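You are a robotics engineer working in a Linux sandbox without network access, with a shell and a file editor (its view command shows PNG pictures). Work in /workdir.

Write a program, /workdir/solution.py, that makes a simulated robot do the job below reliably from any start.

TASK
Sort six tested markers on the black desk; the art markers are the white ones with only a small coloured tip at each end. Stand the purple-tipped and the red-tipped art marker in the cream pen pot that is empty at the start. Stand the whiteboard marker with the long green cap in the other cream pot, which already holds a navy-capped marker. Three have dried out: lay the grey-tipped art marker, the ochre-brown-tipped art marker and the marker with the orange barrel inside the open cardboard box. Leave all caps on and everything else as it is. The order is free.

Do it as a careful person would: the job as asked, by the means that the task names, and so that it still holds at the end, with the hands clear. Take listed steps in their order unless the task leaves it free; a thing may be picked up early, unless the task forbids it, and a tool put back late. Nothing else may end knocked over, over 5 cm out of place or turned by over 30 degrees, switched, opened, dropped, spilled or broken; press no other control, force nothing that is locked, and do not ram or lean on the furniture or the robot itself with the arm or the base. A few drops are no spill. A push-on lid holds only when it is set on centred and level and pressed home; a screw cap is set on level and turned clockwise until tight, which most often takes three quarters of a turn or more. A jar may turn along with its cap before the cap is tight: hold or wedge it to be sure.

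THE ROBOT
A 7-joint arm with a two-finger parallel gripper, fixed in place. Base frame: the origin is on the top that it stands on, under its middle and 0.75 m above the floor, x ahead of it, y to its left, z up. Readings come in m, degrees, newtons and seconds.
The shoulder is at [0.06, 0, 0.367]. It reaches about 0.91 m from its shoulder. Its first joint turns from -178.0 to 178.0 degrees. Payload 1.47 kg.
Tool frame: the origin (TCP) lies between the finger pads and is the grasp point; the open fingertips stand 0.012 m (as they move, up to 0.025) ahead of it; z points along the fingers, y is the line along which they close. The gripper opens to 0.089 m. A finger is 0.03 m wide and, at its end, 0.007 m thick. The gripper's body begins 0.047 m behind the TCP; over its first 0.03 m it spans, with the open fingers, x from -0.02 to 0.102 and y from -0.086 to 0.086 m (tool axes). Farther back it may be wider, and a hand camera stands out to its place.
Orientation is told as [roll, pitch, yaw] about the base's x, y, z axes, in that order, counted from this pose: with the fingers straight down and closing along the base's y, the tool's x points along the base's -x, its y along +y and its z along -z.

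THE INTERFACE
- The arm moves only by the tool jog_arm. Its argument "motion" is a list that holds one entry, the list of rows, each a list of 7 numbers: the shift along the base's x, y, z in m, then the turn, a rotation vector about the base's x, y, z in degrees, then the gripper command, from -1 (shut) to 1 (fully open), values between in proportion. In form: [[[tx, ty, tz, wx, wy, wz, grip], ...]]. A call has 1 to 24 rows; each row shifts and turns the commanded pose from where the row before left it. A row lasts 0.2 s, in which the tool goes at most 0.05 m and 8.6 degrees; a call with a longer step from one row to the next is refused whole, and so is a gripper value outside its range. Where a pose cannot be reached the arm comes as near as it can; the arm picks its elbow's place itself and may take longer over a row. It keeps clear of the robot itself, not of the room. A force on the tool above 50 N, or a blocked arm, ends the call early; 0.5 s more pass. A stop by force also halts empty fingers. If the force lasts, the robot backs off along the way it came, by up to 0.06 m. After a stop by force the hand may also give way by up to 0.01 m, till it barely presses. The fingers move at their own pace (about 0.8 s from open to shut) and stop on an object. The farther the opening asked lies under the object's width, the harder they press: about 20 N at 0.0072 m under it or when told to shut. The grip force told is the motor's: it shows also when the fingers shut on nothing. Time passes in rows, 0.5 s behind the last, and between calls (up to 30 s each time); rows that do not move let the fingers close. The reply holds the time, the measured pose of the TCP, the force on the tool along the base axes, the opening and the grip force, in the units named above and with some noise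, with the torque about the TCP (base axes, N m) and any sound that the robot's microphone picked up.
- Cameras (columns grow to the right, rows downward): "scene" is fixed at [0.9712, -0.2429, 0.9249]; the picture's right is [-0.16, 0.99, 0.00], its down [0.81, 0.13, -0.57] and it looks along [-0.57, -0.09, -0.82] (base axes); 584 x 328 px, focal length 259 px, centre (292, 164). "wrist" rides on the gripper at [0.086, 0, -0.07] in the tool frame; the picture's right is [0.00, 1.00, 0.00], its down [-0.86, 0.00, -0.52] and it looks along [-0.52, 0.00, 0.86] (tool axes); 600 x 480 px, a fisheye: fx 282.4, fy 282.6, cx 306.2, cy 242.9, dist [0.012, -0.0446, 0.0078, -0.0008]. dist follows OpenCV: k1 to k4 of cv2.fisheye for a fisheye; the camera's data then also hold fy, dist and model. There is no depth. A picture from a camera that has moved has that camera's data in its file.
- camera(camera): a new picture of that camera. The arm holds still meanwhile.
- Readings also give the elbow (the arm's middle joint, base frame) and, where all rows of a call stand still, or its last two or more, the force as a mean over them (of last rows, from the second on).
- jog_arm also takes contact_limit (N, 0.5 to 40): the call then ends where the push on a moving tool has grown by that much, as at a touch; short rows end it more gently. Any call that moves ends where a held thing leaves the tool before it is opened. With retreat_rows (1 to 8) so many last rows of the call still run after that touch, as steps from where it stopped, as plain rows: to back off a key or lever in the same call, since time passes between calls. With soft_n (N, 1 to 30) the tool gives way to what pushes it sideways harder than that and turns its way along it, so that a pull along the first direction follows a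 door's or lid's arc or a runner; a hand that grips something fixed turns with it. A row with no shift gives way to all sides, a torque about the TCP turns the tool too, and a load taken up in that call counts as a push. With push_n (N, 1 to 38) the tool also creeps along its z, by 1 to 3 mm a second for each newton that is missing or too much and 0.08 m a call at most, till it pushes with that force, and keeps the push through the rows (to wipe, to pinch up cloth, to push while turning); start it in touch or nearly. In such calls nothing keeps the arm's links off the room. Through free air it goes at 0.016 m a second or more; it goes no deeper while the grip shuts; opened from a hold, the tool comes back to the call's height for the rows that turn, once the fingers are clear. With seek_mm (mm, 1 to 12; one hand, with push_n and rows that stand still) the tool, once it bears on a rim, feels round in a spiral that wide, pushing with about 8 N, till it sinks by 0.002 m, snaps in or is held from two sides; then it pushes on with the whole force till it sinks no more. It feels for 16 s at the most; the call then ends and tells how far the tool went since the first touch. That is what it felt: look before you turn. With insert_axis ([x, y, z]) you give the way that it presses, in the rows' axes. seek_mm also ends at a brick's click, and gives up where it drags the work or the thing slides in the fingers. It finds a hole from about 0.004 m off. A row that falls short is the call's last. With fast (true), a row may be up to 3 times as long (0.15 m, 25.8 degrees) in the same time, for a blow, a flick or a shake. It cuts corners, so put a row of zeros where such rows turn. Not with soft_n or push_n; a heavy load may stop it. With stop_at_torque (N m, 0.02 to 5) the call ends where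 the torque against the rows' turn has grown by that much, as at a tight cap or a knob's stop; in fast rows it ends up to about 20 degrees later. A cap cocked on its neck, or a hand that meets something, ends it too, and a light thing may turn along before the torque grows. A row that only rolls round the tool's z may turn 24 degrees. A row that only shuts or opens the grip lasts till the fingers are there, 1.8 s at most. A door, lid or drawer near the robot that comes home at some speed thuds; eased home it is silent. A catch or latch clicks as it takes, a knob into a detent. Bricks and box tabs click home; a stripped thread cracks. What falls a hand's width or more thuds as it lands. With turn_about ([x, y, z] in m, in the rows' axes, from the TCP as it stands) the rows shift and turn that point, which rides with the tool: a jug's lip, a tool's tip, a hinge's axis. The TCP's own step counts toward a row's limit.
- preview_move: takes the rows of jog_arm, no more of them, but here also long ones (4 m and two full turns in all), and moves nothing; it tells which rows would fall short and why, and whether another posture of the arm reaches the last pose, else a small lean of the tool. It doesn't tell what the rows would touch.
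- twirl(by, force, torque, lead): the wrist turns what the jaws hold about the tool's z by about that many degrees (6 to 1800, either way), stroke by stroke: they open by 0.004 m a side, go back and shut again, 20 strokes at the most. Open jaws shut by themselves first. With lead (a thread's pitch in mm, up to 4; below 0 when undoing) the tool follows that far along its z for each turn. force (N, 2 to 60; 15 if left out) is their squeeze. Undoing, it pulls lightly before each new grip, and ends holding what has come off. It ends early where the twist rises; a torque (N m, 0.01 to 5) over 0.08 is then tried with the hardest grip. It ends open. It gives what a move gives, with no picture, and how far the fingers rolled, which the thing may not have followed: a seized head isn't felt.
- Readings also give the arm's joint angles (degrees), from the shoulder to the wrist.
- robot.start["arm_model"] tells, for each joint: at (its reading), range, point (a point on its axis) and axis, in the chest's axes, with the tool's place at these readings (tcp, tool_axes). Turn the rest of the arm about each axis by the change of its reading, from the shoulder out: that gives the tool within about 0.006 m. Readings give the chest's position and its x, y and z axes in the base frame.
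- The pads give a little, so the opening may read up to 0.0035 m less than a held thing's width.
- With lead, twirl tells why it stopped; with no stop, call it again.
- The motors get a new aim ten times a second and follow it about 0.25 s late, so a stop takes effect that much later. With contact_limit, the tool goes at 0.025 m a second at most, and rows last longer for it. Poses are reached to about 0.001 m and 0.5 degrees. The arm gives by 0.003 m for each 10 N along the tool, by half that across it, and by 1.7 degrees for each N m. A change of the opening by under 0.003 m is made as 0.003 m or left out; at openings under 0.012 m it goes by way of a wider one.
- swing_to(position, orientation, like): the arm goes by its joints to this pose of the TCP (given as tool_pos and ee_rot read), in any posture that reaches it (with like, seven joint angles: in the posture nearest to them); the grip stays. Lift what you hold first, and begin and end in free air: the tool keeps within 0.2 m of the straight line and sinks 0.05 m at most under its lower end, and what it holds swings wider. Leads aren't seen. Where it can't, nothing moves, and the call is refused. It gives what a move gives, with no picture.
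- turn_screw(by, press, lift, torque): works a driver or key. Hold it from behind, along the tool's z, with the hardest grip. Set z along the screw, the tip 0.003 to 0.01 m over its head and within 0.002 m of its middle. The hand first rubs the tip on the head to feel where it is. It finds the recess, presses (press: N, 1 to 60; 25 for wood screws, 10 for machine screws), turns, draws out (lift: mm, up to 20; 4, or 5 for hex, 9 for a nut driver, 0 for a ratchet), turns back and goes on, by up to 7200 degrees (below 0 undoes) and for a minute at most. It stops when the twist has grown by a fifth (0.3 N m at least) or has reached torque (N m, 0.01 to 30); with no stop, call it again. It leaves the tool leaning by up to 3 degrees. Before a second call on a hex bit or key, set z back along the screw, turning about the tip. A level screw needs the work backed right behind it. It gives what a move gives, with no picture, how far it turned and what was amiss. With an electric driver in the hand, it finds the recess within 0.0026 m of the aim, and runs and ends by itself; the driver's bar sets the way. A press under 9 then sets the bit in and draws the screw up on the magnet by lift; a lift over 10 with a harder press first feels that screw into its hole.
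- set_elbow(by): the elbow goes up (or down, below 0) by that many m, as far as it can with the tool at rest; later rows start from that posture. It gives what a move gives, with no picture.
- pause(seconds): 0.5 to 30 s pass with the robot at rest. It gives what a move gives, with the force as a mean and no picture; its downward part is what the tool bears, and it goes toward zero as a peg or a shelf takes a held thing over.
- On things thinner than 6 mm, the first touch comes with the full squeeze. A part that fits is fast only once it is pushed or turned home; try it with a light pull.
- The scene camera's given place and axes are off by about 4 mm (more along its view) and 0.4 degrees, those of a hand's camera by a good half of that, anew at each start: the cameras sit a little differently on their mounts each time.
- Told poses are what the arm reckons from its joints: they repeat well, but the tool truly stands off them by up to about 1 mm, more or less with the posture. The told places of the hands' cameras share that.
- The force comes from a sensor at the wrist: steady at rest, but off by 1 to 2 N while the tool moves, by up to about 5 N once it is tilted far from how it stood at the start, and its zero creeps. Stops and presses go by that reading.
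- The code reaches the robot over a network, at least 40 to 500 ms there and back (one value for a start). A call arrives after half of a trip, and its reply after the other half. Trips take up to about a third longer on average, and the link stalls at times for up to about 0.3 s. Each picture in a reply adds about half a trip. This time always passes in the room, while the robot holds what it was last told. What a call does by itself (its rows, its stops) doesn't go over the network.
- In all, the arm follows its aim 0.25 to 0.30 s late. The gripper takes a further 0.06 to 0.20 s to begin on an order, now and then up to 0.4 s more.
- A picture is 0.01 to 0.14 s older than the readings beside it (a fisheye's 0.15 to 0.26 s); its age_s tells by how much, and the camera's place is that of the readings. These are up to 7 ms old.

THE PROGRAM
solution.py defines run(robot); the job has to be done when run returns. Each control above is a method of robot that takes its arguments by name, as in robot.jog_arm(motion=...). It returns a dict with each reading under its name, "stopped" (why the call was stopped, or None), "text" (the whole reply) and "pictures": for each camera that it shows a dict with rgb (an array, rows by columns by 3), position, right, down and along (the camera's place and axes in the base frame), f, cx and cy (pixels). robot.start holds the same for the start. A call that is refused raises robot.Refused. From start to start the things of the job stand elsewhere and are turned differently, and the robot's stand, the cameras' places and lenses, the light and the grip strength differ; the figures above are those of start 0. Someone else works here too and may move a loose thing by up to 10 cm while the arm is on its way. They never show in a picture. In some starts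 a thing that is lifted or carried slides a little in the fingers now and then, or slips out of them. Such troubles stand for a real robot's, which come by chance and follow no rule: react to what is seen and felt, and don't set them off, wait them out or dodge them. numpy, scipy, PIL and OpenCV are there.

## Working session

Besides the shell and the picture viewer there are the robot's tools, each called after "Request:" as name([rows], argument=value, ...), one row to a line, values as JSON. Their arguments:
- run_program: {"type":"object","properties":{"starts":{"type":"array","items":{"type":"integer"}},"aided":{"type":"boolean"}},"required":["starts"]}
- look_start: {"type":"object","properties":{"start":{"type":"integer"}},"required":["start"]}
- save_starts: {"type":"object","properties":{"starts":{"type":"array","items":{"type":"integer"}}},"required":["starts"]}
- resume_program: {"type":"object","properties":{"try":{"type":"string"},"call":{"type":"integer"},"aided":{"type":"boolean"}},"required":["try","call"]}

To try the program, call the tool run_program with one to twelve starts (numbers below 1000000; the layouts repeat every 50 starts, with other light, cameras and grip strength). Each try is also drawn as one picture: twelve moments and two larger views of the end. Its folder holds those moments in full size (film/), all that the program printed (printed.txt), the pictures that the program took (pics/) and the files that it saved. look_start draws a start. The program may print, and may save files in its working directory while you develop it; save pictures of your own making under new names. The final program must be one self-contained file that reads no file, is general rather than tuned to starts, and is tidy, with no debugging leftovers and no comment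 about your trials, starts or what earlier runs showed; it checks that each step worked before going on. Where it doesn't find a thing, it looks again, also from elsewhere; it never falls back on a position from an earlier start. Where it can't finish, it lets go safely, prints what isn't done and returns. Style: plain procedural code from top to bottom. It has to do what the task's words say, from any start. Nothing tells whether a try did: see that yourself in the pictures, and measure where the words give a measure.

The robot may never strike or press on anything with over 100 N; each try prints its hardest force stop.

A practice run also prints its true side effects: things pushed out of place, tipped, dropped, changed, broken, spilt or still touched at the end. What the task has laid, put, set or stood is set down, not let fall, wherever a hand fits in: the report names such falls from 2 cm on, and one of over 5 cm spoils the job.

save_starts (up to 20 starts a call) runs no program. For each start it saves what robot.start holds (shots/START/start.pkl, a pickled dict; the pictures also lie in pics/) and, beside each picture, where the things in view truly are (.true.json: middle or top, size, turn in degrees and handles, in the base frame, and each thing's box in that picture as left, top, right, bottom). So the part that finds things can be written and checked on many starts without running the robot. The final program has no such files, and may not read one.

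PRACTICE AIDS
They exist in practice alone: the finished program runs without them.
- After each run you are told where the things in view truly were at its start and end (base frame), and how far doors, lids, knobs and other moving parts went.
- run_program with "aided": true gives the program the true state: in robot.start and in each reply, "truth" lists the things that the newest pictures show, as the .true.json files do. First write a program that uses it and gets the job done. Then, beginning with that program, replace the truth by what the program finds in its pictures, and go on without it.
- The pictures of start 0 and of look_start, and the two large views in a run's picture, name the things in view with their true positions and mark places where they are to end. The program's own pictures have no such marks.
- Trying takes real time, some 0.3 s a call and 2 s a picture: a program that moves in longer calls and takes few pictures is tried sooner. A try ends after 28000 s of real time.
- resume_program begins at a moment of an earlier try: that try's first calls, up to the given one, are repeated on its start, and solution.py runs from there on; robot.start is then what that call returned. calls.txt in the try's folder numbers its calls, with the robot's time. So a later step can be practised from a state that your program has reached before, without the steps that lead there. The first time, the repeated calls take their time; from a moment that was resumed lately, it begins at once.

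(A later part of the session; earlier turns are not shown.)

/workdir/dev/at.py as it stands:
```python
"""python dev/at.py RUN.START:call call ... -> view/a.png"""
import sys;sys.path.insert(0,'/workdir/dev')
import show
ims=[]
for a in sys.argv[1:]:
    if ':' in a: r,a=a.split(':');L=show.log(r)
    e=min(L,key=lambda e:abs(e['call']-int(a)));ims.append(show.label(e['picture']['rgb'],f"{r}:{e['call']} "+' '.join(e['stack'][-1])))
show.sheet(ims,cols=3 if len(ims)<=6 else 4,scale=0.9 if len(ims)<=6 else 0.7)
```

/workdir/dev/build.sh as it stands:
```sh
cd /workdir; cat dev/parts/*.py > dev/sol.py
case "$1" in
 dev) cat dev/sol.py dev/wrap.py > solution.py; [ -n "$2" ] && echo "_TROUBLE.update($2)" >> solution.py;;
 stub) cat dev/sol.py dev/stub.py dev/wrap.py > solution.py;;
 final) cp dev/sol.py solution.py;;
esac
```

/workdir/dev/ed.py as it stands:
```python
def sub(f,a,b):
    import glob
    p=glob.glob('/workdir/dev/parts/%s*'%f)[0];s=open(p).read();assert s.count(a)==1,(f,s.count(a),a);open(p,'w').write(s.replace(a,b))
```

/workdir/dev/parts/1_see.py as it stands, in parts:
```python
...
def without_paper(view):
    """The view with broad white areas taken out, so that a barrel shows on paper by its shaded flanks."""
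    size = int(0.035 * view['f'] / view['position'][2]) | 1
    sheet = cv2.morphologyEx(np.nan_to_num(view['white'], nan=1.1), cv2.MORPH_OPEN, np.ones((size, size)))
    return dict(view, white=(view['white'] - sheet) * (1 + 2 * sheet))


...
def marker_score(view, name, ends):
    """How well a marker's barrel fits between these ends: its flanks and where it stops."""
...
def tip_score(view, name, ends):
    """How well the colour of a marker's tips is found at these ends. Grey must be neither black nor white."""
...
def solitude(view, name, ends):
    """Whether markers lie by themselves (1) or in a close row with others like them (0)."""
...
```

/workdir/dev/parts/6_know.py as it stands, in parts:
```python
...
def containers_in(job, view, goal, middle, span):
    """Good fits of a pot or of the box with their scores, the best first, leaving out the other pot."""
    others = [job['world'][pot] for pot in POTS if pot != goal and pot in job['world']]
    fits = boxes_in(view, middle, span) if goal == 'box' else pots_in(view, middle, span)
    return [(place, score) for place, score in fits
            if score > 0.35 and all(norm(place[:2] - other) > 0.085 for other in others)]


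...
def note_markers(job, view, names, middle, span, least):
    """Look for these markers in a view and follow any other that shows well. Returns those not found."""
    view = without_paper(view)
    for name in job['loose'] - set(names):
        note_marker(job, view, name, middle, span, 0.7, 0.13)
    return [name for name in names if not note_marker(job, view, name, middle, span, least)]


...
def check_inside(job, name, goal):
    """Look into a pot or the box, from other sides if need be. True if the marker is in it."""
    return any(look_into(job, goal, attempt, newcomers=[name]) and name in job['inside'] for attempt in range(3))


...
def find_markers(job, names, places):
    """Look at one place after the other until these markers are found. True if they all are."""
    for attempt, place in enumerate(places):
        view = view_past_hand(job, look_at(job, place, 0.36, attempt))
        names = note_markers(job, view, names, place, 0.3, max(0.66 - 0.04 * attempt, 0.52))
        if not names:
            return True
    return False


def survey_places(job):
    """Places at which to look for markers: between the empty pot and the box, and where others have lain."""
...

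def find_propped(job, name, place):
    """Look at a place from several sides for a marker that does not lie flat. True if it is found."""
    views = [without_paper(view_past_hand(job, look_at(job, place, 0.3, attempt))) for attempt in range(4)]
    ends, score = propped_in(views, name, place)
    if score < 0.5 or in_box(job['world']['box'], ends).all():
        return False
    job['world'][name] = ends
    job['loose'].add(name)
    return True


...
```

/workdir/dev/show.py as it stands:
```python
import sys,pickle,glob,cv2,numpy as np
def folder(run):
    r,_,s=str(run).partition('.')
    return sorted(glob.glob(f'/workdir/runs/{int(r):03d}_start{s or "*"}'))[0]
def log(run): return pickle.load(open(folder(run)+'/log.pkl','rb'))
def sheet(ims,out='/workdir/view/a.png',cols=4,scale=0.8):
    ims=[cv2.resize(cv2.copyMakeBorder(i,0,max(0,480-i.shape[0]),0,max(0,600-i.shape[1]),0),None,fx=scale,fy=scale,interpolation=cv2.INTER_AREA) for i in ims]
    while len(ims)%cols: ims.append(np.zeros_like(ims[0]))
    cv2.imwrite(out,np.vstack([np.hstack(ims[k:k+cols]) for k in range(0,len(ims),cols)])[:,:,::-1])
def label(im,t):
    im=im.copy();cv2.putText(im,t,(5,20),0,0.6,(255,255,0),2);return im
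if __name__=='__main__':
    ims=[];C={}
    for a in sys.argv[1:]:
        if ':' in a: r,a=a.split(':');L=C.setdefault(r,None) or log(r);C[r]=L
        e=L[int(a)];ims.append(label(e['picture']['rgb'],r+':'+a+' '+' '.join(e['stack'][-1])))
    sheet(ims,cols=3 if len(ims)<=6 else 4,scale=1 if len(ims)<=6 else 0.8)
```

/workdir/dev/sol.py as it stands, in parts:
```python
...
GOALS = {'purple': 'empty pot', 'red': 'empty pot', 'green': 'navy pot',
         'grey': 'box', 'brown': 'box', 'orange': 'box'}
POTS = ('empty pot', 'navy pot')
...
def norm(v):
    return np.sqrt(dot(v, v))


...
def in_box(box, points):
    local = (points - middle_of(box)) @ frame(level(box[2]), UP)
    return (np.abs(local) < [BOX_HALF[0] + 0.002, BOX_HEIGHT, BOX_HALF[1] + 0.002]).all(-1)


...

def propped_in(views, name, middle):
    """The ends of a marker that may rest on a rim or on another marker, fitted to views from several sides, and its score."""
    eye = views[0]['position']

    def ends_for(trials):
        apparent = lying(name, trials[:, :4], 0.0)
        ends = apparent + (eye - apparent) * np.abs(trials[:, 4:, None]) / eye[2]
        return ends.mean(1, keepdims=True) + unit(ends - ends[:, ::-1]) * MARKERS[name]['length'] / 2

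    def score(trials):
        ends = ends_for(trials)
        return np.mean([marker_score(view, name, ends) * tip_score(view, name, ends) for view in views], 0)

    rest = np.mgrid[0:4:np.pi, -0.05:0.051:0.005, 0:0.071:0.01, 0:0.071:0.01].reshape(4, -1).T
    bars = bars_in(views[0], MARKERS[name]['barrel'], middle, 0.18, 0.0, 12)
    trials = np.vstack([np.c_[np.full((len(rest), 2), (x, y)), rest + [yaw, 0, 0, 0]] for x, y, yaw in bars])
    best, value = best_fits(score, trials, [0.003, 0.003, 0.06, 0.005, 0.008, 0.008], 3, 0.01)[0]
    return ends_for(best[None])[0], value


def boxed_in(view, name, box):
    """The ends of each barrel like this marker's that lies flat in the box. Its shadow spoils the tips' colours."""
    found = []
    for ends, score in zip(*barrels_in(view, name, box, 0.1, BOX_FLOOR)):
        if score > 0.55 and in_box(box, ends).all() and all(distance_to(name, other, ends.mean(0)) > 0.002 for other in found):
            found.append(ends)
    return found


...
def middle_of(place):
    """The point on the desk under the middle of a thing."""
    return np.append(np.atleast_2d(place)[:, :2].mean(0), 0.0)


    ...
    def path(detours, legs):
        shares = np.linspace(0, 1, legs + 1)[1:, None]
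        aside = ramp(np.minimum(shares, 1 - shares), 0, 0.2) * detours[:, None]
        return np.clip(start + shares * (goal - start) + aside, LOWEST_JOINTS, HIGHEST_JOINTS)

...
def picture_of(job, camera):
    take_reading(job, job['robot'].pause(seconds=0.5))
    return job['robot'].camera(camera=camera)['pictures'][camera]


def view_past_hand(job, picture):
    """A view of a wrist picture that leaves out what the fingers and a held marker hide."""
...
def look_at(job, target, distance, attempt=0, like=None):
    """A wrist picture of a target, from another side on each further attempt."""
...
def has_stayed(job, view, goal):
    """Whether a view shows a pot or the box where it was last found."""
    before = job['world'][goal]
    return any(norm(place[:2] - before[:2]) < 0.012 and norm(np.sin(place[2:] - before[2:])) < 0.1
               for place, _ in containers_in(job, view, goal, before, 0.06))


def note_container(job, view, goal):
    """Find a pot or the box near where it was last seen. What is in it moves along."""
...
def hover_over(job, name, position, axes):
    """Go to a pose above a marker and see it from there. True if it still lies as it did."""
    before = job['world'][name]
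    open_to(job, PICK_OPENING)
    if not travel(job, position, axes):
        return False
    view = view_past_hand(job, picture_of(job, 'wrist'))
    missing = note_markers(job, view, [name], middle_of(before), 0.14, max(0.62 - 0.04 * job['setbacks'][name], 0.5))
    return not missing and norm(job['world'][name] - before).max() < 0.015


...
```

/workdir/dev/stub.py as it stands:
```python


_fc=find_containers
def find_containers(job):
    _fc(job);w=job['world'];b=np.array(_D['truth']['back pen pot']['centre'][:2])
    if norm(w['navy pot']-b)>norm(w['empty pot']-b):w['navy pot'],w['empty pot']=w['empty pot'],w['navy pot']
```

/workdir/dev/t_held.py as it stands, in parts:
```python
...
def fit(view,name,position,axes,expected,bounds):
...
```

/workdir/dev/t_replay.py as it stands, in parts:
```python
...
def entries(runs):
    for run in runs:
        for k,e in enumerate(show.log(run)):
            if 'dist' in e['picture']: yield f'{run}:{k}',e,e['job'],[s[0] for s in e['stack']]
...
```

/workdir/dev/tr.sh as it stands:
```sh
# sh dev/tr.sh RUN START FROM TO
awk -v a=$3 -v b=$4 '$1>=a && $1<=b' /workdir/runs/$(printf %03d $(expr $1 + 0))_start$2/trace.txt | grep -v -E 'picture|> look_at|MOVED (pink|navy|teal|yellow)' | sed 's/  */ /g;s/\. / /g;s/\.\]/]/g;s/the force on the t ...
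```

```bash
cd /workdir; python - <<'E'
import sys; sys.path.insert(0,'dev')
from ed import sub
s=open('dev/parts/6_know.py').read()
a=s.index('def find_propped')
s=s[:a]+'''def find_nearby(job, name):
    """Look from several sides at where a marker was last. It may lie flat, or rest on a rim or on another marker."""
    place = middle_of(job['world'][name])
    views = [without_paper(view_past_hand(job, look_at(job, place, 0.32, attempt))) for attempt in range(4)]
    for view in views:
        note_markers(job, view, [name], place, 0.3, 0.62)
    ends, score = max((propped_in(views[k:] + views[:k], name, place, job['world']['box']) for k in range(2)), key=lambda fit: fit[1])
    if score > 0.5 and ends[:, 2].max() > 0.016:
        job['world'][name] = ends
        job['loose'].add(name)
    return name in job['loose']


def find_again(job, name):
    """Search for a marker round where it was last, then in its container, then all over the desk."""
    job['loose'].discard(name)
    if name in job['world'] and (find_nearby(job, name) or check_inside(job, name, GOALS[name])):
        return True
    return find_markers(job, [name], survey_places(job))


'''
open('dev/parts/6_know.py','w').write(s)
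sub('6', '''    view = without_paper(view)
''', '')
sub('6', "view = view_past_hand(job, look_at(job, place, 0.36, attempt))", "view = without_paper(view_past_hand(job, look_at(job, place, 0.36, attempt)))")
sub('7', "    view = view_past_hand(job, picture_of(job, 'wrist'))\n", "    view = without_paper(view_past_hand(job, picture_of(job, 'wrist')))\n")
sub('2', "def propped_in(views, name, middle):", "def propped_in(views, name, middle, box):")
sub('2', """        return np.mean([marker_score(view, name, ends) * tip_score(view, name, ends) for view in views], 0)
""", """        fits = [marker_score(view, name, ends) * tip_score(view, name, ends) for view in views]
        return np.mean(fits, 0) * solitude(views[0], name, ends) * ~in_box(box, ends).all(1)
""")
sub('2', "if score > 0.55 and in_box", "if score > 0.6 and in_box")
s=open('dev/wrap.py').read().replace('find_propped','find_nearby');open('dev/wrap.py','w').write(s)
E
sh dev/build.sh dev; cat > dev/t_hovc.py <<'E'
import sys;sys.path.insert(0,'/workdir/dev')
from t_replay import *
R=[]
for tag,e,job,st in entries(sys.argv[1:]):
    if not('hover_over' in st or 'find_markers' in st):continue
    v=view_past_hand(job,e['picture']);m=middle_of(job['world'][e['stack'][-1][-1]]) if 'hover_over' in st else middle_of(v['position'])
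    for g in (*POTS,'box'):
        w=job['world'][g];d=norm(middle_of(w)-m)
        if d>0.35:continue
        f=containers_in(job,v,g,w,0.14)
        if f:
            p,s=f[0] if g=='box' else min(f,key=lambda x:norm(x[0]-w));off=norm(p[:2]-w[:2])
            R.append((g=='box','hover_over' in st,d,s,off))
            if off>0.012:print(tag,st[-1],g,'d %.2f s %.2f off %.0f'%(d,s,1e3*off))
        else:R.append((g=='box','hover_over' in st,d,0,0))
R=np.array(R);np.set_printoptions(precision=2)
for b in(0,1):
  for h in (0,1):
    for lo,hi in((0,0.2),(0.2,0.27),(0.27,0.35)):
        r=R[(R[:,0]==b)&(R[:,1]==h)&(R[:,2]>lo)&(R[:,2]<=hi)]
        if len(r):print('box' if b else 'pot','hover' if h else 'look',lo,len(r),'score',np.percentile(r[:,3],[10,25,50,90]),'off max %.0f'%(1e3*r[:,4].max()))
E
(python dev/t_hovc.py 12.100 12.101 12.102 12.111 12.127 12.139 > /tmp/a.txt & python dev/t_hovc.py 14.107 14.109 14.115 14.120 14.123 14.128 >/tmp/b.txt; wait); cat /tmp/a.txt /tmp/b.txt
```

```text
12.100:11 hover_over empty pot d 0.30 s 0.37 off 25
12.102:29 hover_over navy pot d 0.35 s 0.35 off 52
12.111:27 hover_over navy pot d 0.35 s 0.36 off 45
12.127:5 look_at navy pot d 0.28 s 0.37 off 21
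pot look 0.2 10 score [0.71 0.71 0.79 0.89] off max 6
pot look 0.27 11 score [0.37 0.58 0.71 0.87] off max 21
pot hover 0 7 score [0.29 0.52 0.66 0.75] off max 6
pot hover 0.2 14 score [0.   0.15 0.63 0.8 ] off max 6
pot hover 0.27 24 score [0.   0.   0.   0.56] off max 52
box look 0 1 score [0.8 0.8 0.8 0.8] off max 1
box look 0.27 5 score [0.76 0.83 0.85 0.92] off max 5
box hover 0 2 score [0.81 0.82 0.82 0.84] off max 5
box hover 0.2 6 score [0.59 0.73 0.8  0.86] off max 7
box hover 0.27 8 score [0.   0.   0.59 0.79] off max 12
14.109:7 hover_over empty pot d 0.33 s 0.41 off 12
14.109:12 hover_over empty pot d 0.27 s 0.38 off 13
14.109:27 hover_over navy pot d 0.34 s 0.36 off 46
14.123:7 hover_over box d 0.33 s 0.56 off 12
14.123:22 hover_over navy pot d 0.29 s 0.38 off 31
pot look 0.2 17 score [0.59 0.6  0.71 0.82] off max 6
pot look 0.27 9 score [0.   0.66 0.71 0.81] off max 7
pot hover 0 8 score [0.51 0.56 0.66 0.72] off max 6
pot hover 0.2 22 score [0.   0.09 0.57 0.72] off max 13
pot hover 0.27 27 score [0.   0.   0.   0.68] off max 46
box look 0 1 score [0.69 0.69 0.69 0.69] off max 2
box hover 0 1 score [0.7 0.7 0.7 0.7] off max 3
box hover 0.2 2 score [0.71 0.73 0.78 0.85] off max 5
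box hover 0.27 6 score [0.52 0.58 0.71 0.81] off max 12
```

```bash
cd /workdir; python - <<'E'
import sys; sys.path.insert(0,'dev')
from ed import sub
sub('6', '''def note_container(job, view, goal):
    """Find a pot or the box near where it was last seen. What is in it moves along."""
    world = job['world']
    places = [place for place, _ in containers_in(job, view, goal, world[goal], 0.14)]
''', '''def note_container(job, view, goal, least=0.0):
    """Find a pot or the box near where it was last seen, with at least this score. What is in it moves along."""
    world = job['world']
    places = [place for place, score in containers_in(job, view, goal, world[goal], 0.14) if score > least]
''')
sub('7', '''    """Go to a pose above a marker and see it from there. True if it still lies as it did."""''',
 '''    """Go to a pose above a marker and see it and its neighbours from there. True if it still lies as it did."""''')
sub('7', '''    missing = note_markers(''', '''    for goal in CONTAINERS:
        if norm(middle_of(job['world'][goal]) - middle_of(before)) < 0.27 and not has_stayed(job, view, goal):
            note_container(job, view, goal, 0.5)
    missing = note_markers(''')
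sub('0', "POTS = ('empty pot', 'navy pot')\n", "POTS = ('empty pot', 'navy pot')\nCONTAINERS = ('box', *POTS)\n")
sub('6', "['box', *POTS], [], {}", "list(CONTAINERS), [], {}")
E
sh dev/build.sh dev "rim=1"; python -c "import solution"
```

```text
(no output)
```

Request:
run_program(starts=[200,204,230,232], aided=true)

```text
start 200: the program ran to its end; ended at 574 s after 319 calls; force stops 0; side effects: none; picture: runs/018_start200/film.png
truly, at the start (base frame, m): purple-tipped art marker middle [0.431, -0.332, 0.007], turned -45.0 degrees; front pen pot middle [0.707, -0.436, 0.057], turned 76.0 degrees; green-capped Fernsteep whiteboard marker middle [0.504, -0.387, 0.008], turned -45.0 degrees; back pen pot middle [0.767, -0.233, 0.057], turned -25.0 degrees; brown-tipped art marker middle [0.53, -0.488, 0.007], turned -45.0 degrees; cardboard box top [0.207, -0.161, 0.003], turned 41.0 degrees; orange permanent marker middle [0.384, -0.267, 0.008], turned -45.0 degrees; grey-tipped art marker middle [0.58, -0.537, 0.007], turned -45.0 degrees; red-tipped art marker middle [0.375, -0.46, 0.007], turned 45.0 degrees; chisel end cap middle [0.533, 0.033, 0.007], turned 139.0 degrees; chisel end cap middle [0.521, 0.044, 0.007], turned 139.0 degrees; chisel end cap middle [0.556, 0.011, 0.007], turned 138.0 degrees; chisel end cap middle [0.568, -0.001, 0.007], turned 137.0 degrees; paper sheet middle [0.514, -0.12, 0.001], its own corners [[0.334, -0.089, 0.0], [0.545, -0.299, 0.002], [0.693, -0.15, 0.002], [0.482, 0.059, 0.001]], 100% lying open; spare paper sheet middle [0.513, -0.124, 0.0], its own corners [[0.334, -0.09, 0.0], [0.541, -0.304, 0.0], [0.692, -0.158, 0.0], [0.485, 0.056, 0.0]], 100% lying open; chisel end cap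 middle [0.579, -0.012, 0.007], turned 137.0 degrees
truly, at the end (base frame, m): purple-tipped art marker middle [0.724, -0.452, 0.078], turned -127.0 degrees; front pen pot middle [0.707, -0.436, 0.057], turned 76.0 degrees; green-capped Fernsteep whiteboard marker middle [0.76, -0.218, 0.065], turned -43.0 degrees; back pen pot middle [0.767, -0.233, 0.057], turned -25.0 degrees; brown-tipped art marker middle [0.218, -0.178, 0.011], turned 128.0 degrees; cardboard box top [0.208, -0.163, 0.003], turned 40.0 degrees; orange permanent marker middle [0.186, -0.127, 0.012], turned -50.0 degrees; grey-tipped art marker middle [0.196, -0.149, 0.011], turned 129.0 degrees; red-tipped art marker middle [0.693, -0.445, 0.074], turned -129.0 degrees; fine end cap middle [0.266, -0.141, 0.011], turned 128.0 degrees; cardboard box middle [0.208, -0.163, 0.023], turned 40.0 degrees; chisel end cap middle [0.242, -0.112, 0.011], turned -51.0 degrees; chisel end cap middle [0.17, -0.214, 0.011], turned -52.0 degrees; fine end cap middle [0.149, -0.187, 0.011], turned 129.0 degrees; marker cap middle [0.139, -0.166, 0.012], turned -50.0 degrees; spare paper sheet middle [0.513, -0.124, 0.0], its own corners [[0.334, -0.09, 0.0], [0.541, -0.304, 0.0], [0.692, -0.158, 0.0], [0.485, 0.056, 0.0]], 100% lying open
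cpu 85 real 711

start 204: the program ran to its end; ended at 1167 s after 727 calls; force stops 0; side effects: none; picture: runs/018_start204/film.png
truly, at the start (base frame, m): purple-tipped art marker middle [0.64, 0.07, 0.007], turned 0.0 degrees; front pen pot middle [0.846, 0.23, 0.057], turned 34.0 degrees; green-capped Fernsteep whiteboard marker middle [0.73, 0.082, 0.008], turned 0.0 degrees; back pen pot middle [0.807, 0.378, 0.057], turned 20.0 degrees; brown-tipped art marker middle [0.82, 0.03, 0.007], turned 0.0 degrees; cardboard box top [0.224, -0.047, 0.003], turned -6.0 degrees; orange permanent marker middle [0.56, 0.082, 0.008], turned 0.0 degrees; grey-tipped art marker middle [0.89, 0.03, 0.007], turned 0.0 degrees; red-tipped art marker middle [0.69, -0.06, 0.007], turned 90.0 degrees; marker cap middle [0.56, 0.143, 0.008], turned 0.0 degrees; paper sheet middle [0.548, 0.278, 0.001], its own corners [[0.4, 0.173, 0.0], [0.697, 0.174, 0.002], [0.696, 0.383, 0.002], [0.399, 0.383, 0.001]], 100% lying open; spare paper sheet middle [0.55, 0.275, 0.0], its own corners [[0.4, 0.173, 0.0], [0.697, 0.168, 0.0], [0.701, 0.378, 0.0], [0.404, 0.383, 0.0]], 100% lying open; chisel end cap middle [0.438, 0.4, 0.007], turned -176.0 degrees; chisel end cap middle [0.454, 0.4, 0.007], turned -176.0 degrees; chisel end cap middle [0.486, 0.401, 0.007], turned -177.0 degrees; chisel end cap middle [0.502, 0.401, 0.007], turned -178.0 degrees
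truly, at the end (base frame, m): purple-tipped art marker middle [0.86, 0.235, 0.079], turned -66.0 degrees; front pen pot middle [0.846, 0.23, 0.057], turned 34.0 degrees; green-capped Fernsteep whiteboard marker middle [0.808, 0.395, 0.072], turned 108.0 degrees; back pen pot middle [0.807, 0.378, 0.057], turned 20.0 degrees; brown-tipped art marker middle [0.248, -0.063, 0.032], turned 46.0 degrees; cardboard box top [0.224, -0.047, 0.003], turned -6.0 degrees; orange permanent marker middle [0.224, -0.019, 0.019], turned -15.0 degrees; grey-tipped art marker middle [0.226, -0.005, 0.011], turned -96.0 degrees; red-tipped art marker middle [0.833, 0.223, 0.079], turned -66.0 degrees; chisel end cap middle [0.294, -0.098, 0.05], turned -134.0 degrees; marker cap middle [0.283, -0.033, 0.013], turned -15.0 degrees; cardboard box middle [0.224, -0.047, 0.023], turned -6.0 degrees; chisel end cap middle [0.285, -0.012, 0.011], turned 84.0 degrees; fine end cap middle [0.202, -0.028, 0.014], turned 46.0 degrees
Not done: the brown marker was not seen in the box.
cpu 184 real 1348

start 230: the program ran to its end; ended at 1021 s after 605 calls; force stops 0; side effects: none; picture: runs/018_start230/film.png
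truly, at the start (base frame, m): purple-tipped art marker middle [0.54, 0.07, 0.007], turned 0.0 degrees; front pen pot middle [0.8, 0.211, 0.057], turned -57.0 degrees; green-capped Fernsteep whiteboard marker middle [0.63, 0.082, 0.008], turned 0.0 degrees; back pen pot middle [0.707, 0.378, 0.057], turned 20.0 degrees; brown-tipped art marker middle [0.72, 0.03, 0.007], turned 0.0 degrees; cardboard box top [0.277, -0.032, 0.003], turned -72.0 degrees; orange permanent marker middle [0.46, 0.082, 0.008], turned 0.0 degrees; grey-tipped art marker middle [0.79, 0.03, 0.007], turned 0.0 degrees; red-tipped art marker middle [0.59, -0.06, 0.007], turned 90.0 degrees; paper sheet middle [0.448, 0.278, 0.001], its own corners [[0.3, 0.173, 0.0], [0.597, 0.174, 0.002], [0.596, 0.383, 0.002], [0.299, 0.383, 0.001]], 100% lying open; spare paper sheet middle [0.45, 0.275, 0.0], its own corners [[0.3, 0.173, 0.0], [0.597, 0.168, 0.0], [0.601, 0.378, 0.0], [0.304, 0.383, 0.0]], 100% lying open; chisel end cap middle [0.45, 0.401, 0.007], turned -178.0 degrees; chisel end cap middle [0.418, 0.401, 0.007], turned -178.0 degrees; chisel end cap middle [0.434, 0.404, 0.007], turned -178.0 degrees; chisel end cap middle [0.466, 0.403, 0.007], turned -178.0 degrees; chisel end cap middle [0.402, 0.401, 0.007], turned -178.0 degrees
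truly, at the end (base frame, m): purple-tipped art marker middle [0.82, 0.213, 0.079], turned -77.0 degrees; front pen pot middle [0.8, 0.211, 0.057], turned -57.0 degrees; green-capped Fernsteep whiteboard marker middle [0.694, 0.386, 0.065], turned 2.0 degrees; back pen pot middle [0.707, 0.378, 0.057], turned 20.0 degrees; brown-tipped art marker middle [0.254, -0.044, 0.011], turned -164.0 degrees; cardboard box top [0.278, -0.031, 0.003], turned -72.0 degrees; orange permanent marker middle [0.116, -0.004, 0.008], turned 172.0 degrees; grey-tipped art marker middle [0.301, -0.028, 0.011], turned 19.0 degrees; red-tipped art marker middle [0.792, 0.212, 0.079], turned -80.0 degrees; chisel end cap middle [0.32, -0.085, 0.011], turned -161.0 degrees; cardboard box middle [0.278, -0.031, 0.023], turned -72.0 degrees; fine end cap middle [0.27, -0.102, 0.011], turned -164.0 degrees; fine end cap middle [0.282, 0.029, 0.011], turned 19.0 degrees; chisel end cap middle [0.238, 0.014, 0.011], turned 16.0 degrees; marker cap middle [0.108, -0.064, 0.008], turned 172.0 degrees; spare paper sheet middle [0.45, 0.275, 0.0], its own corners [[0.3, 0.173, 0.0], [0.597, 0.168, 0.0], [0.601, 0.378, 0.0], [0.304, 0.383, 0.0]], 100% lying open
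Not done: the orange marker was not seen in the box.
cpu 139 real 1164

start 232: the program ran to its end; ended at 547 s after 325 calls; force stops 0; side effects: none; picture: runs/018_start232/film.png
truly, at the start (base frame, m): purple-tipped art marker middle [0.431, -0.332, 0.007], turned -45.0 degrees; front pen pot middle [0.711, -0.419, 0.057], turned -87.0 degrees; green-capped Fernsteep whiteboard marker middle [0.504, -0.387, 0.008], turned -45.0 degrees; back pen pot middle [0.767, -0.233, 0.057], turned -25.0 degrees; brown-tipped art marker middle [0.53, -0.488, 0.007], turned -45.0 degrees; cardboard box top [0.164, -0.167, 0.003], turned 8.0 degrees; orange permanent marker middle [0.384, -0.267, 0.008], turned -45.0 degrees; grey-tipped art marker middle [0.58, -0.537, 0.007], turned -45.0 degrees; red-tipped art marker middle [0.375, -0.46, 0.007], turned 45.0 degrees; marker cap middle [0.427, -0.224, 0.008], turned -45.0 degrees; spare paper sheet middle [0.513, -0.124, 0.0], its own corners [[0.334, -0.09, 0.0], [0.541, -0.304, 0.0], [0.692, -0.158, 0.0], [0.485, 0.056, 0.0]], 100% lying open; fine end cap middle [0.474, -0.29, 0.007], turned -45.0 degrees; paper sheet middle [0.514, -0.12, 0.001], its own corners [[0.334, -0.089, 0.0], [0.545, -0.299, 0.002], [0.693, -0.15, 0.002], [0.482, 0.059, 0.001]], 100% lying open; chisel end cap middle [0.389, -0.375, 0.007], turned 135.0 degrees
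truly, at the end (base frame, m): purple-tipped art marker middle [0.726, -0.432, 0.079], turned -127.0 degrees; front pen pot middle [0.711, -0.419, 0.057], turned -87.0 degrees; green-capped Fernsteep whiteboard marker middle [0.77, -0.217, 0.065], turned -37.0 degrees; back pen pot middle [0.767, -0.233, 0.057], turned -25.0 degrees; brown-tipped art marker middle [0.17, -0.183, 0.011], turned -84.0 degrees; cardboard box top [0.164, -0.166, 0.003], turned 8.0 degrees; orange permanent marker middle [0.159, -0.137, 0.012], turned -85.0 degrees; grey-tipped art marker middle [0.164, -0.159, 0.011], turned -86.0 degrees; red-tipped art marker middle [0.705, -0.411, 0.079], turned -127.0 degrees; fine end cap middle [0.23, -0.177, 0.011], turned -84.0 degrees; fine end cap middle [0.225, -0.155, 0.011], turned -86.0 degrees; marker cap middle [0.219, -0.131, 0.012], turned -85.0 degrees; cardboard box middle [0.164, -0.166, 0.023], turned 8.0 degrees; chisel end cap middle [0.111, -0.189, 0.011], turned 96.0 degrees; chisel end cap middle [0.105, -0.163, 0.011], turned 94.0 degrees; spare paper sheet middle [0.513, -0.124, 0.0], its own corners [[0.334, -0.09, 0.0], [0.541, -0.304, 0.0], [0.692, -0.158, 0.0], [0.485, 0.056, 0.0]], 100% lying open
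cpu 86 real 699
```

```bash
cd /workdir; for s in 200 204 230 232; do echo == $s; grep -E "TEST|NOT SEEN|< (hover_over.*False|pick_up .*False|find_again .*False|find_nearby|check_inside .* box|plan_grip .* box)" runs/018_start$s/trace.txt | grep -v "purple\|green\|red " | sed 's/  */ /g' | cut -c1-100 | head -36; done
```

```text
== 200
 25 27.2 < plan_grip orange box (1, [0.205, 0.07], 2.288) 
 42 71.0 TESTRIM orange
 56 84.9 < find_nearby orange True ERR mm [-1. -1.3 2.3] yaw 0.6 tilt 90/90
 56 84.9 < plan_grip orange box (-1, [0.555, 0.063], 2.897) 
 83 138.9 < check_inside orange box True 
175 317.9 < plan_grip brown box (1, [0.367, 0.068], 3.005) 
193 361.3 TESTRIM brown
207 375.1 < find_nearby brown True ERR mm [-1.3 0. 1. ] yaw 87.7 tilt 70/71
207 375.1 < plan_grip brown box (1, [0.668, 0.079], 3.902) 
239 439.1 < check_inside brown box True 
239 439.1 < plan_grip grey box (-1, [0.057, 0.08], 198.700) 
256 472.4 < plan_grip grey box (1, [0.198, 0.072], 1.811) 
273 511.4 TESTRIM grey
286 523.9 < find_nearby grey True ERR mm [-2.4 -0.7 0. ] yaw 4.1 tilt 109/73
286 523.9 < plan_grip grey box (1, [0.532, 0.066], 3.040) 
313 574.2 < check_inside grey box True 
== 204
 25 29.4 < plan_grip orange box (1, [0.466, 0.063], 2.260) 
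 45 71.4 TESTRIM orange
 66 94.3 < find_nearby orange True ERR mm [-15.8 6.8 11.7] yaw -56.8 tilt 67/109
 66 94.3 < plan_grip orange box (-1, [0.462, 0.062], 6.531) 
 73 115.8 < hover_over orange False 
 73 115.8 < pick_up orange False 
 92 140.1 < find_nearby orange True ERR mm [-17.3 11.5 0.6] yaw -56.7 tilt 69/109
194 344.3 < plan_grip brown box (1, [-0.046, 0.098], 313.664) 
208 375.0 < plan_grip brown box (-1, [0.522, 0.053], 11.932) 
229 425.6 TESTRIM brown
243 440.0 < find_nearby brown True ERR mm [-2.7 2.6 4.1] yaw 6.5 tilt 108/107
243 440.0 < plan_grip brown box (-1, [0.579, 0.085], 17.589) 
258 464.5 < pick_up brown False 
287 490.1 < find_nearby brown True ERR mm [-3.5 -1.3 3.7] yaw 6.2 tilt 108/107
287 490.1 < plan_grip grey box (1, [-0.151, 0.076], 683.503) 
305 534.0 < plan_grip grey box (-1, [0.386, 0.08], 12.752) 
326 579.7 TESTRIM grey
346 603.6 < find_nearby grey False ERR mm [-27.7 -5.6 -3.7] yaw -84.3 tilt 90/90
349 610.6 < note_contents box None grey NOT SEEN
352 613.6 < check_inside grey box True 
352 613.6 < plan_grip orange box (-1, [0.466, 0.062], 16.672) 
359 628.1 < hover_over orange False 
359 628.1 < pick_up orange False 
374 644.5 < find_nearby orange True ERR mm [-15. 9.9 12.9] yaw -57.1 tilt 67/109
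374 644.5 < plan_grip orange box (-1, [0.398, 0.045], 14.359) 
379 656.4 < hover_over orange False 
379 656.4 < pick_up orange False 
396 675.2 < find_nearby orange True ERR mm [-14.2 9.7 15.4] yaw -57.3 tilt 65/109
396 675.2 < plan_grip brown box (-1, [0.535, 0.066], 17.097) 
406 704.0 < pick_up brown False 
424 723.2 < find_nearby brown True ERR mm [-2.7 -0.8 3.7] yaw 5.0 tilt 107/107
424 723.2 < plan_grip brown box (-1, [0.524, 0.062], 11.891) 
434 747.1 < pick_up brown False 
453 767.2 < find_nearby brown True ERR mm [-2.5 -0.8 4.8] yaw 5.1 tilt 108/107
453 767.2 < plan_grip orange box (-1, [0.392, 0.053], 13.991) 
585 961.6 < find_nearby orange False ERR mm [-359.3 -179. 43.4] yaw 64.9 tilt 65/90
== 230
 24 34.0 < plan_grip orange box (-1, [0.284, 0.071], 1.836) 
 42 83.1 TESTRIM orange
 56 100.7 < find_nearby orange True ERR mm [ 7.9 -0.2 5.8] yaw 3.6 tilt 85/90
 56 100.7 < plan_grip orange box (-1, [0.436, 0.044], 670.218) 
 73 134.0 < find_nearby orange True ERR mm [6. 2. 0.] yaw 5.1 tilt 90/90
170 347.6 < plan_grip brown box (1, [0.293, 0.074], 1.741) 
186 389.0 TESTRIM brown
200 404.7 < find_nearby brown True ERR mm [ 1. -0.1 1.9] yaw 8.2 tilt 69/109
200 404.7 < plan_grip brown box (-1, [0.354, 0.096], 4.782) 
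228 462.4 < check_inside brown box True 
228 462.4 < plan_grip grey box (-1, [0.093, 0.065], 113.315) 
245 498.3 < plan_grip grey box (-1, [0.367, 0.071], 2.137) 
262 539.0 TESTRIM grey
276 554.6 < find_nearby grey True ERR mm [ 0.6 -0.1 -0.8] yaw -0.2 tilt 89/90
276 554.6 < plan_grip grey box (-1, [0.353, 0.057], 3.133) 
304 613.3 < check_inside grey box True 
304 613.3 < plan_grip orange box (-1, [0.408, 0.044], 687.112) 
322 638.7 < find_nearby orange False ERR mm [4.2 0.3 0. ] yaw -2.0 tilt 90/90
325 645.9 < note_contents box None brown ERR mm [ 1.4 0.8 -0.7] yaw -0.1 tilt 90/90 grey ERR mm [-0.
328 649.6 < note_contents box None brown ERR mm [ 0.7 1.2 -0.7] yaw -0.1 tilt 90/90 grey ERR mm [-0.
331 653.3 < note_contents box None brown ERR mm [ 1.5 -0.6 -0.7] yaw -0.7 tilt 90/90 grey ERR mm [-0
331 653.3 < check_inside orange box False 
362 693.8 < plan_grip orange box (-1, [0.44, 0.044], 707.900) 
378 717.6 < find_nearby orange False ERR mm [2.8 0.7 0. ] yaw 0.8 tilt 90/90
381 724.1 < note_contents box None brown ERR mm [ 1.4 0.3 -0.7] yaw -0.4 tilt 90/90 grey ERR mm [-0.
384 728.3 < note_contents box None brown ERR mm [ 2.2 1.2 -0.7] yaw -0.0 tilt 90/90 grey ERR mm [ 0.
387 732.2 < note_contents box None brown ERR mm [ 1.2 0. -0.7] yaw -0.9 tilt 90/90 grey ERR mm [-0.3
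387 732.2 < check_inside orange box False 
418 773.9 < plan_grip orange box (-1, [0.429, 0.044], 690.447) 
437 801.0 < find_nearby orange False ERR mm [4.4 0.8 0. ] yaw 0.1 tilt 90/90
441 809.0 < note_contents box None brown ERR mm [ 1.5 -0.2 -0.7] yaw -0.4 tilt 90/90 grey ERR mm [-0
444 812.4 < note_contents box None brown ERR mm [ 1.6 -0. -0.7] yaw 0.2 tilt 90/90 grey ERR mm [-0.2
448 817.3 < note_contents box None brown ERR mm [ 3.4 -1. -0.7] yaw -0.1 tilt 90/90 grey ERR mm [ 1.
448 817.3 < check_inside orange box False 
478 856.6 < plan_grip orange box (-1, [0.456, 0.044], 704.439) 
496 882.8 < find_nearby orange False ERR mm [3.8 0.8 0. ] yaw 1.9 tilt 90/90
== 232
 21 22.0 < plan_grip orange box (1, [0.342, 0.057], 2.394) 
 41 61.5 TESTRIM orange
 56 76.7 < find_nearby orange True ERR mm [-15.7 -8.4 -1.7] yaw -5.4 tilt 107/72
 56 76.7 < plan_grip orange box (-1, [0.8, 0.044], 13.073) 
 87 133.0 < check_inside orange box True 
177 306.6 < plan_grip brown box (1, [0.486, 0.069], 2.659) 
193 342.4 TESTRIM brown
207 355.3 < find_nearby brown True ERR mm [-1.6 -1.7 -0.8] yaw 0.9 tilt 90/90
207 355.3 < plan_grip brown box (-1, [0.506, 0.067], 2.921) 
237 408.8 < check_inside brown box True 
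237 408.8 < plan_grip grey box (1, [-0.047, 0.074], 220.087) 
254 442.0 < plan_grip grey box (-1, [0.231, 0.073], 3.194) 
271 478.2 TESTRIM grey
285 491.7 < find_nearby grey True ERR mm [-3.4 -3. 0.9] yaw -4.1 tilt 112/110
285 491.7 < plan_grip grey box (1, [0.341, 0.081], 3.623) 
319 546.7 < check_inside grey box True 
```

```bash
cd /workdir; sh dev/tr.sh 18 204 64 75 | tail -22; sh dev/tr.sh 18 204 243 262 | tail -26; python dev/at.py 18.204:66 73 250 359 401 429
```

```text
 66 94.3 < propped_in orange ([[0.227, -0.071, 0.022], [0.109, -0.004, 0.078]], 0.743) 
 66 94.3 < propped_in orange ([[0.227, -0.072, 0.021], [0.109, -0.004, 0.077]], 0.744) 
 66 94.3 < find_nearby orange True ERR mm [-15.8 6.8 11.7] yaw -56.8 tilt 67/109
 66 94.3 < find_again orange True 
 66 94.3 > sort_marker orange
 66 94.3 < plan_grip orange box (-1, [0.462, 0.062], 6.531) 
 66 94.3 > pick_up orange
 66 94.3 > hover_over orange
 67 94.3 jog [ 0.258 -0.09 0.192] [-16 -8 -17 151 7 69 156] w 0.0320 F [ 0.1 0.4 -0.4] 
 68 105.0 swing [ 0.242 -0.079 0.193] [ -2 -10 -30 152 4 72 75] w 0.0320 
 69 107.4 swing [ 0.225 -0.067 0.193] [ 14 -11 -44 153 0 74 -5] w 0.0320 
 70 109.8 swing [ 0.206 -0.056 0.192] [ 25 -12 -54 153 -2 77 -87] w 0.0320 
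 71 112.2 swing [ 0.184 -0.046 0.19 ] [ 40 -14 -68 154 -6 80 -168] w 0.0320 
 73 115.8 < has_stayed box True 0.42 
 73 115.8 < note_marker orange True 0.87 ERR mm [-17.5 11.4 5.4] yaw -54.8 tilt 113/109
 73 115.8 < hover_over orange False 
 73 115.8 < pick_up orange False 
 73 115.8 < sort_marker orange False 
 73 115.8 > find_again orange
 73 115.8 > find_nearby orange
 74 115.8 jog [ 0.184 -0.047 0.19 ] [ 40 -13 -68 154 -6 80 -168] w 0.0887 F [-0.3 -0.2 0 ] 
 75 117.9 swing [ 0.221 -0.053 0.19 ] [ 24 -11 -46 153 -4 75 -165] w 0.0887 
243 440.0 > hover_over brown
244 440.0 jog [ 0.3 -0.115 0.208] [ -19 -10 -13 147 8 66 -162] w 0.0317 F [ 0 0.8 -0.5] 
245 449.2 swing [0.296 0.062 0.232] [ -52 6 20 151 46 88 -100] w 0.0317 
246 451.6 swing [0.31 0.089 0.265] [-65 -6 36 155 55 92 -36] w 0.0317 
247 453.7 swing [0.314 0.108 0.264] [-76 -16 51 158 64 95 28] w 0.0317 
248 455.8 REFUSED swing_to it found no way there; nothing moved
249 455.8 swing [0.314 0.115 0.253] [-80 -21 57 161 69 96 60] w 0.0317 
250 457.5 REFUSED swing_to it found no way there; nothing moved
251 457.5 swing [0.313 0.116 0.244] [-83 -23 60 162 71 96 76] w 0.0317 
252 458.8 REFUSED swing_to it found no way there; nothing moved
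253 458.8 jog [0.31 0.115 0.23 ] [-84 -22 62 163 72 93 92] w 0.0317 F [ 0.3 0 -0.6] 
254 460.4 REFUSED swing_to it found no way there; nothing moved
255 460.4 swing [0.272 0.046 0.183] [-80 -42 62 165 62 88 124] w 0.0317 
256 462.0 swing [ 0.238 -0.047 0.181] [-80 -67 66 167 55 86 156] w 0.0317 
258 464.5 < has_stayed box True 0.72 
258 464.5 < note_marker orange True 0.81 ERR mm [-21.4 10.6 -5.2] yaw -51.8 tilt 111/109
258 464.5 < note_marker brown True 0.83 ERR mm [-3.9 3.1 4.1] yaw 5.8 tilt 108/107
258 464.5 < hover_over brown True 
258 464.5 < pick_up brown False 
258 464.5 < sort_marker brown False 
258 464.5 > find_again brown
258 464.5 > find_nearby brown
259 464.5 jog [ 0.238 -0.047 0.18 ] [-80 -67 66 167 55 86 156] w 0.0887 F [ 0.1 0.7 -0.6] 
260 466.7 REFUSED swing_to it found no way there; nothing moved
261 466.7 REFUSED swing_to it found no way there; nothing moved
262 466.7 REFUSED swing_to it found no way there; nothing moved
```

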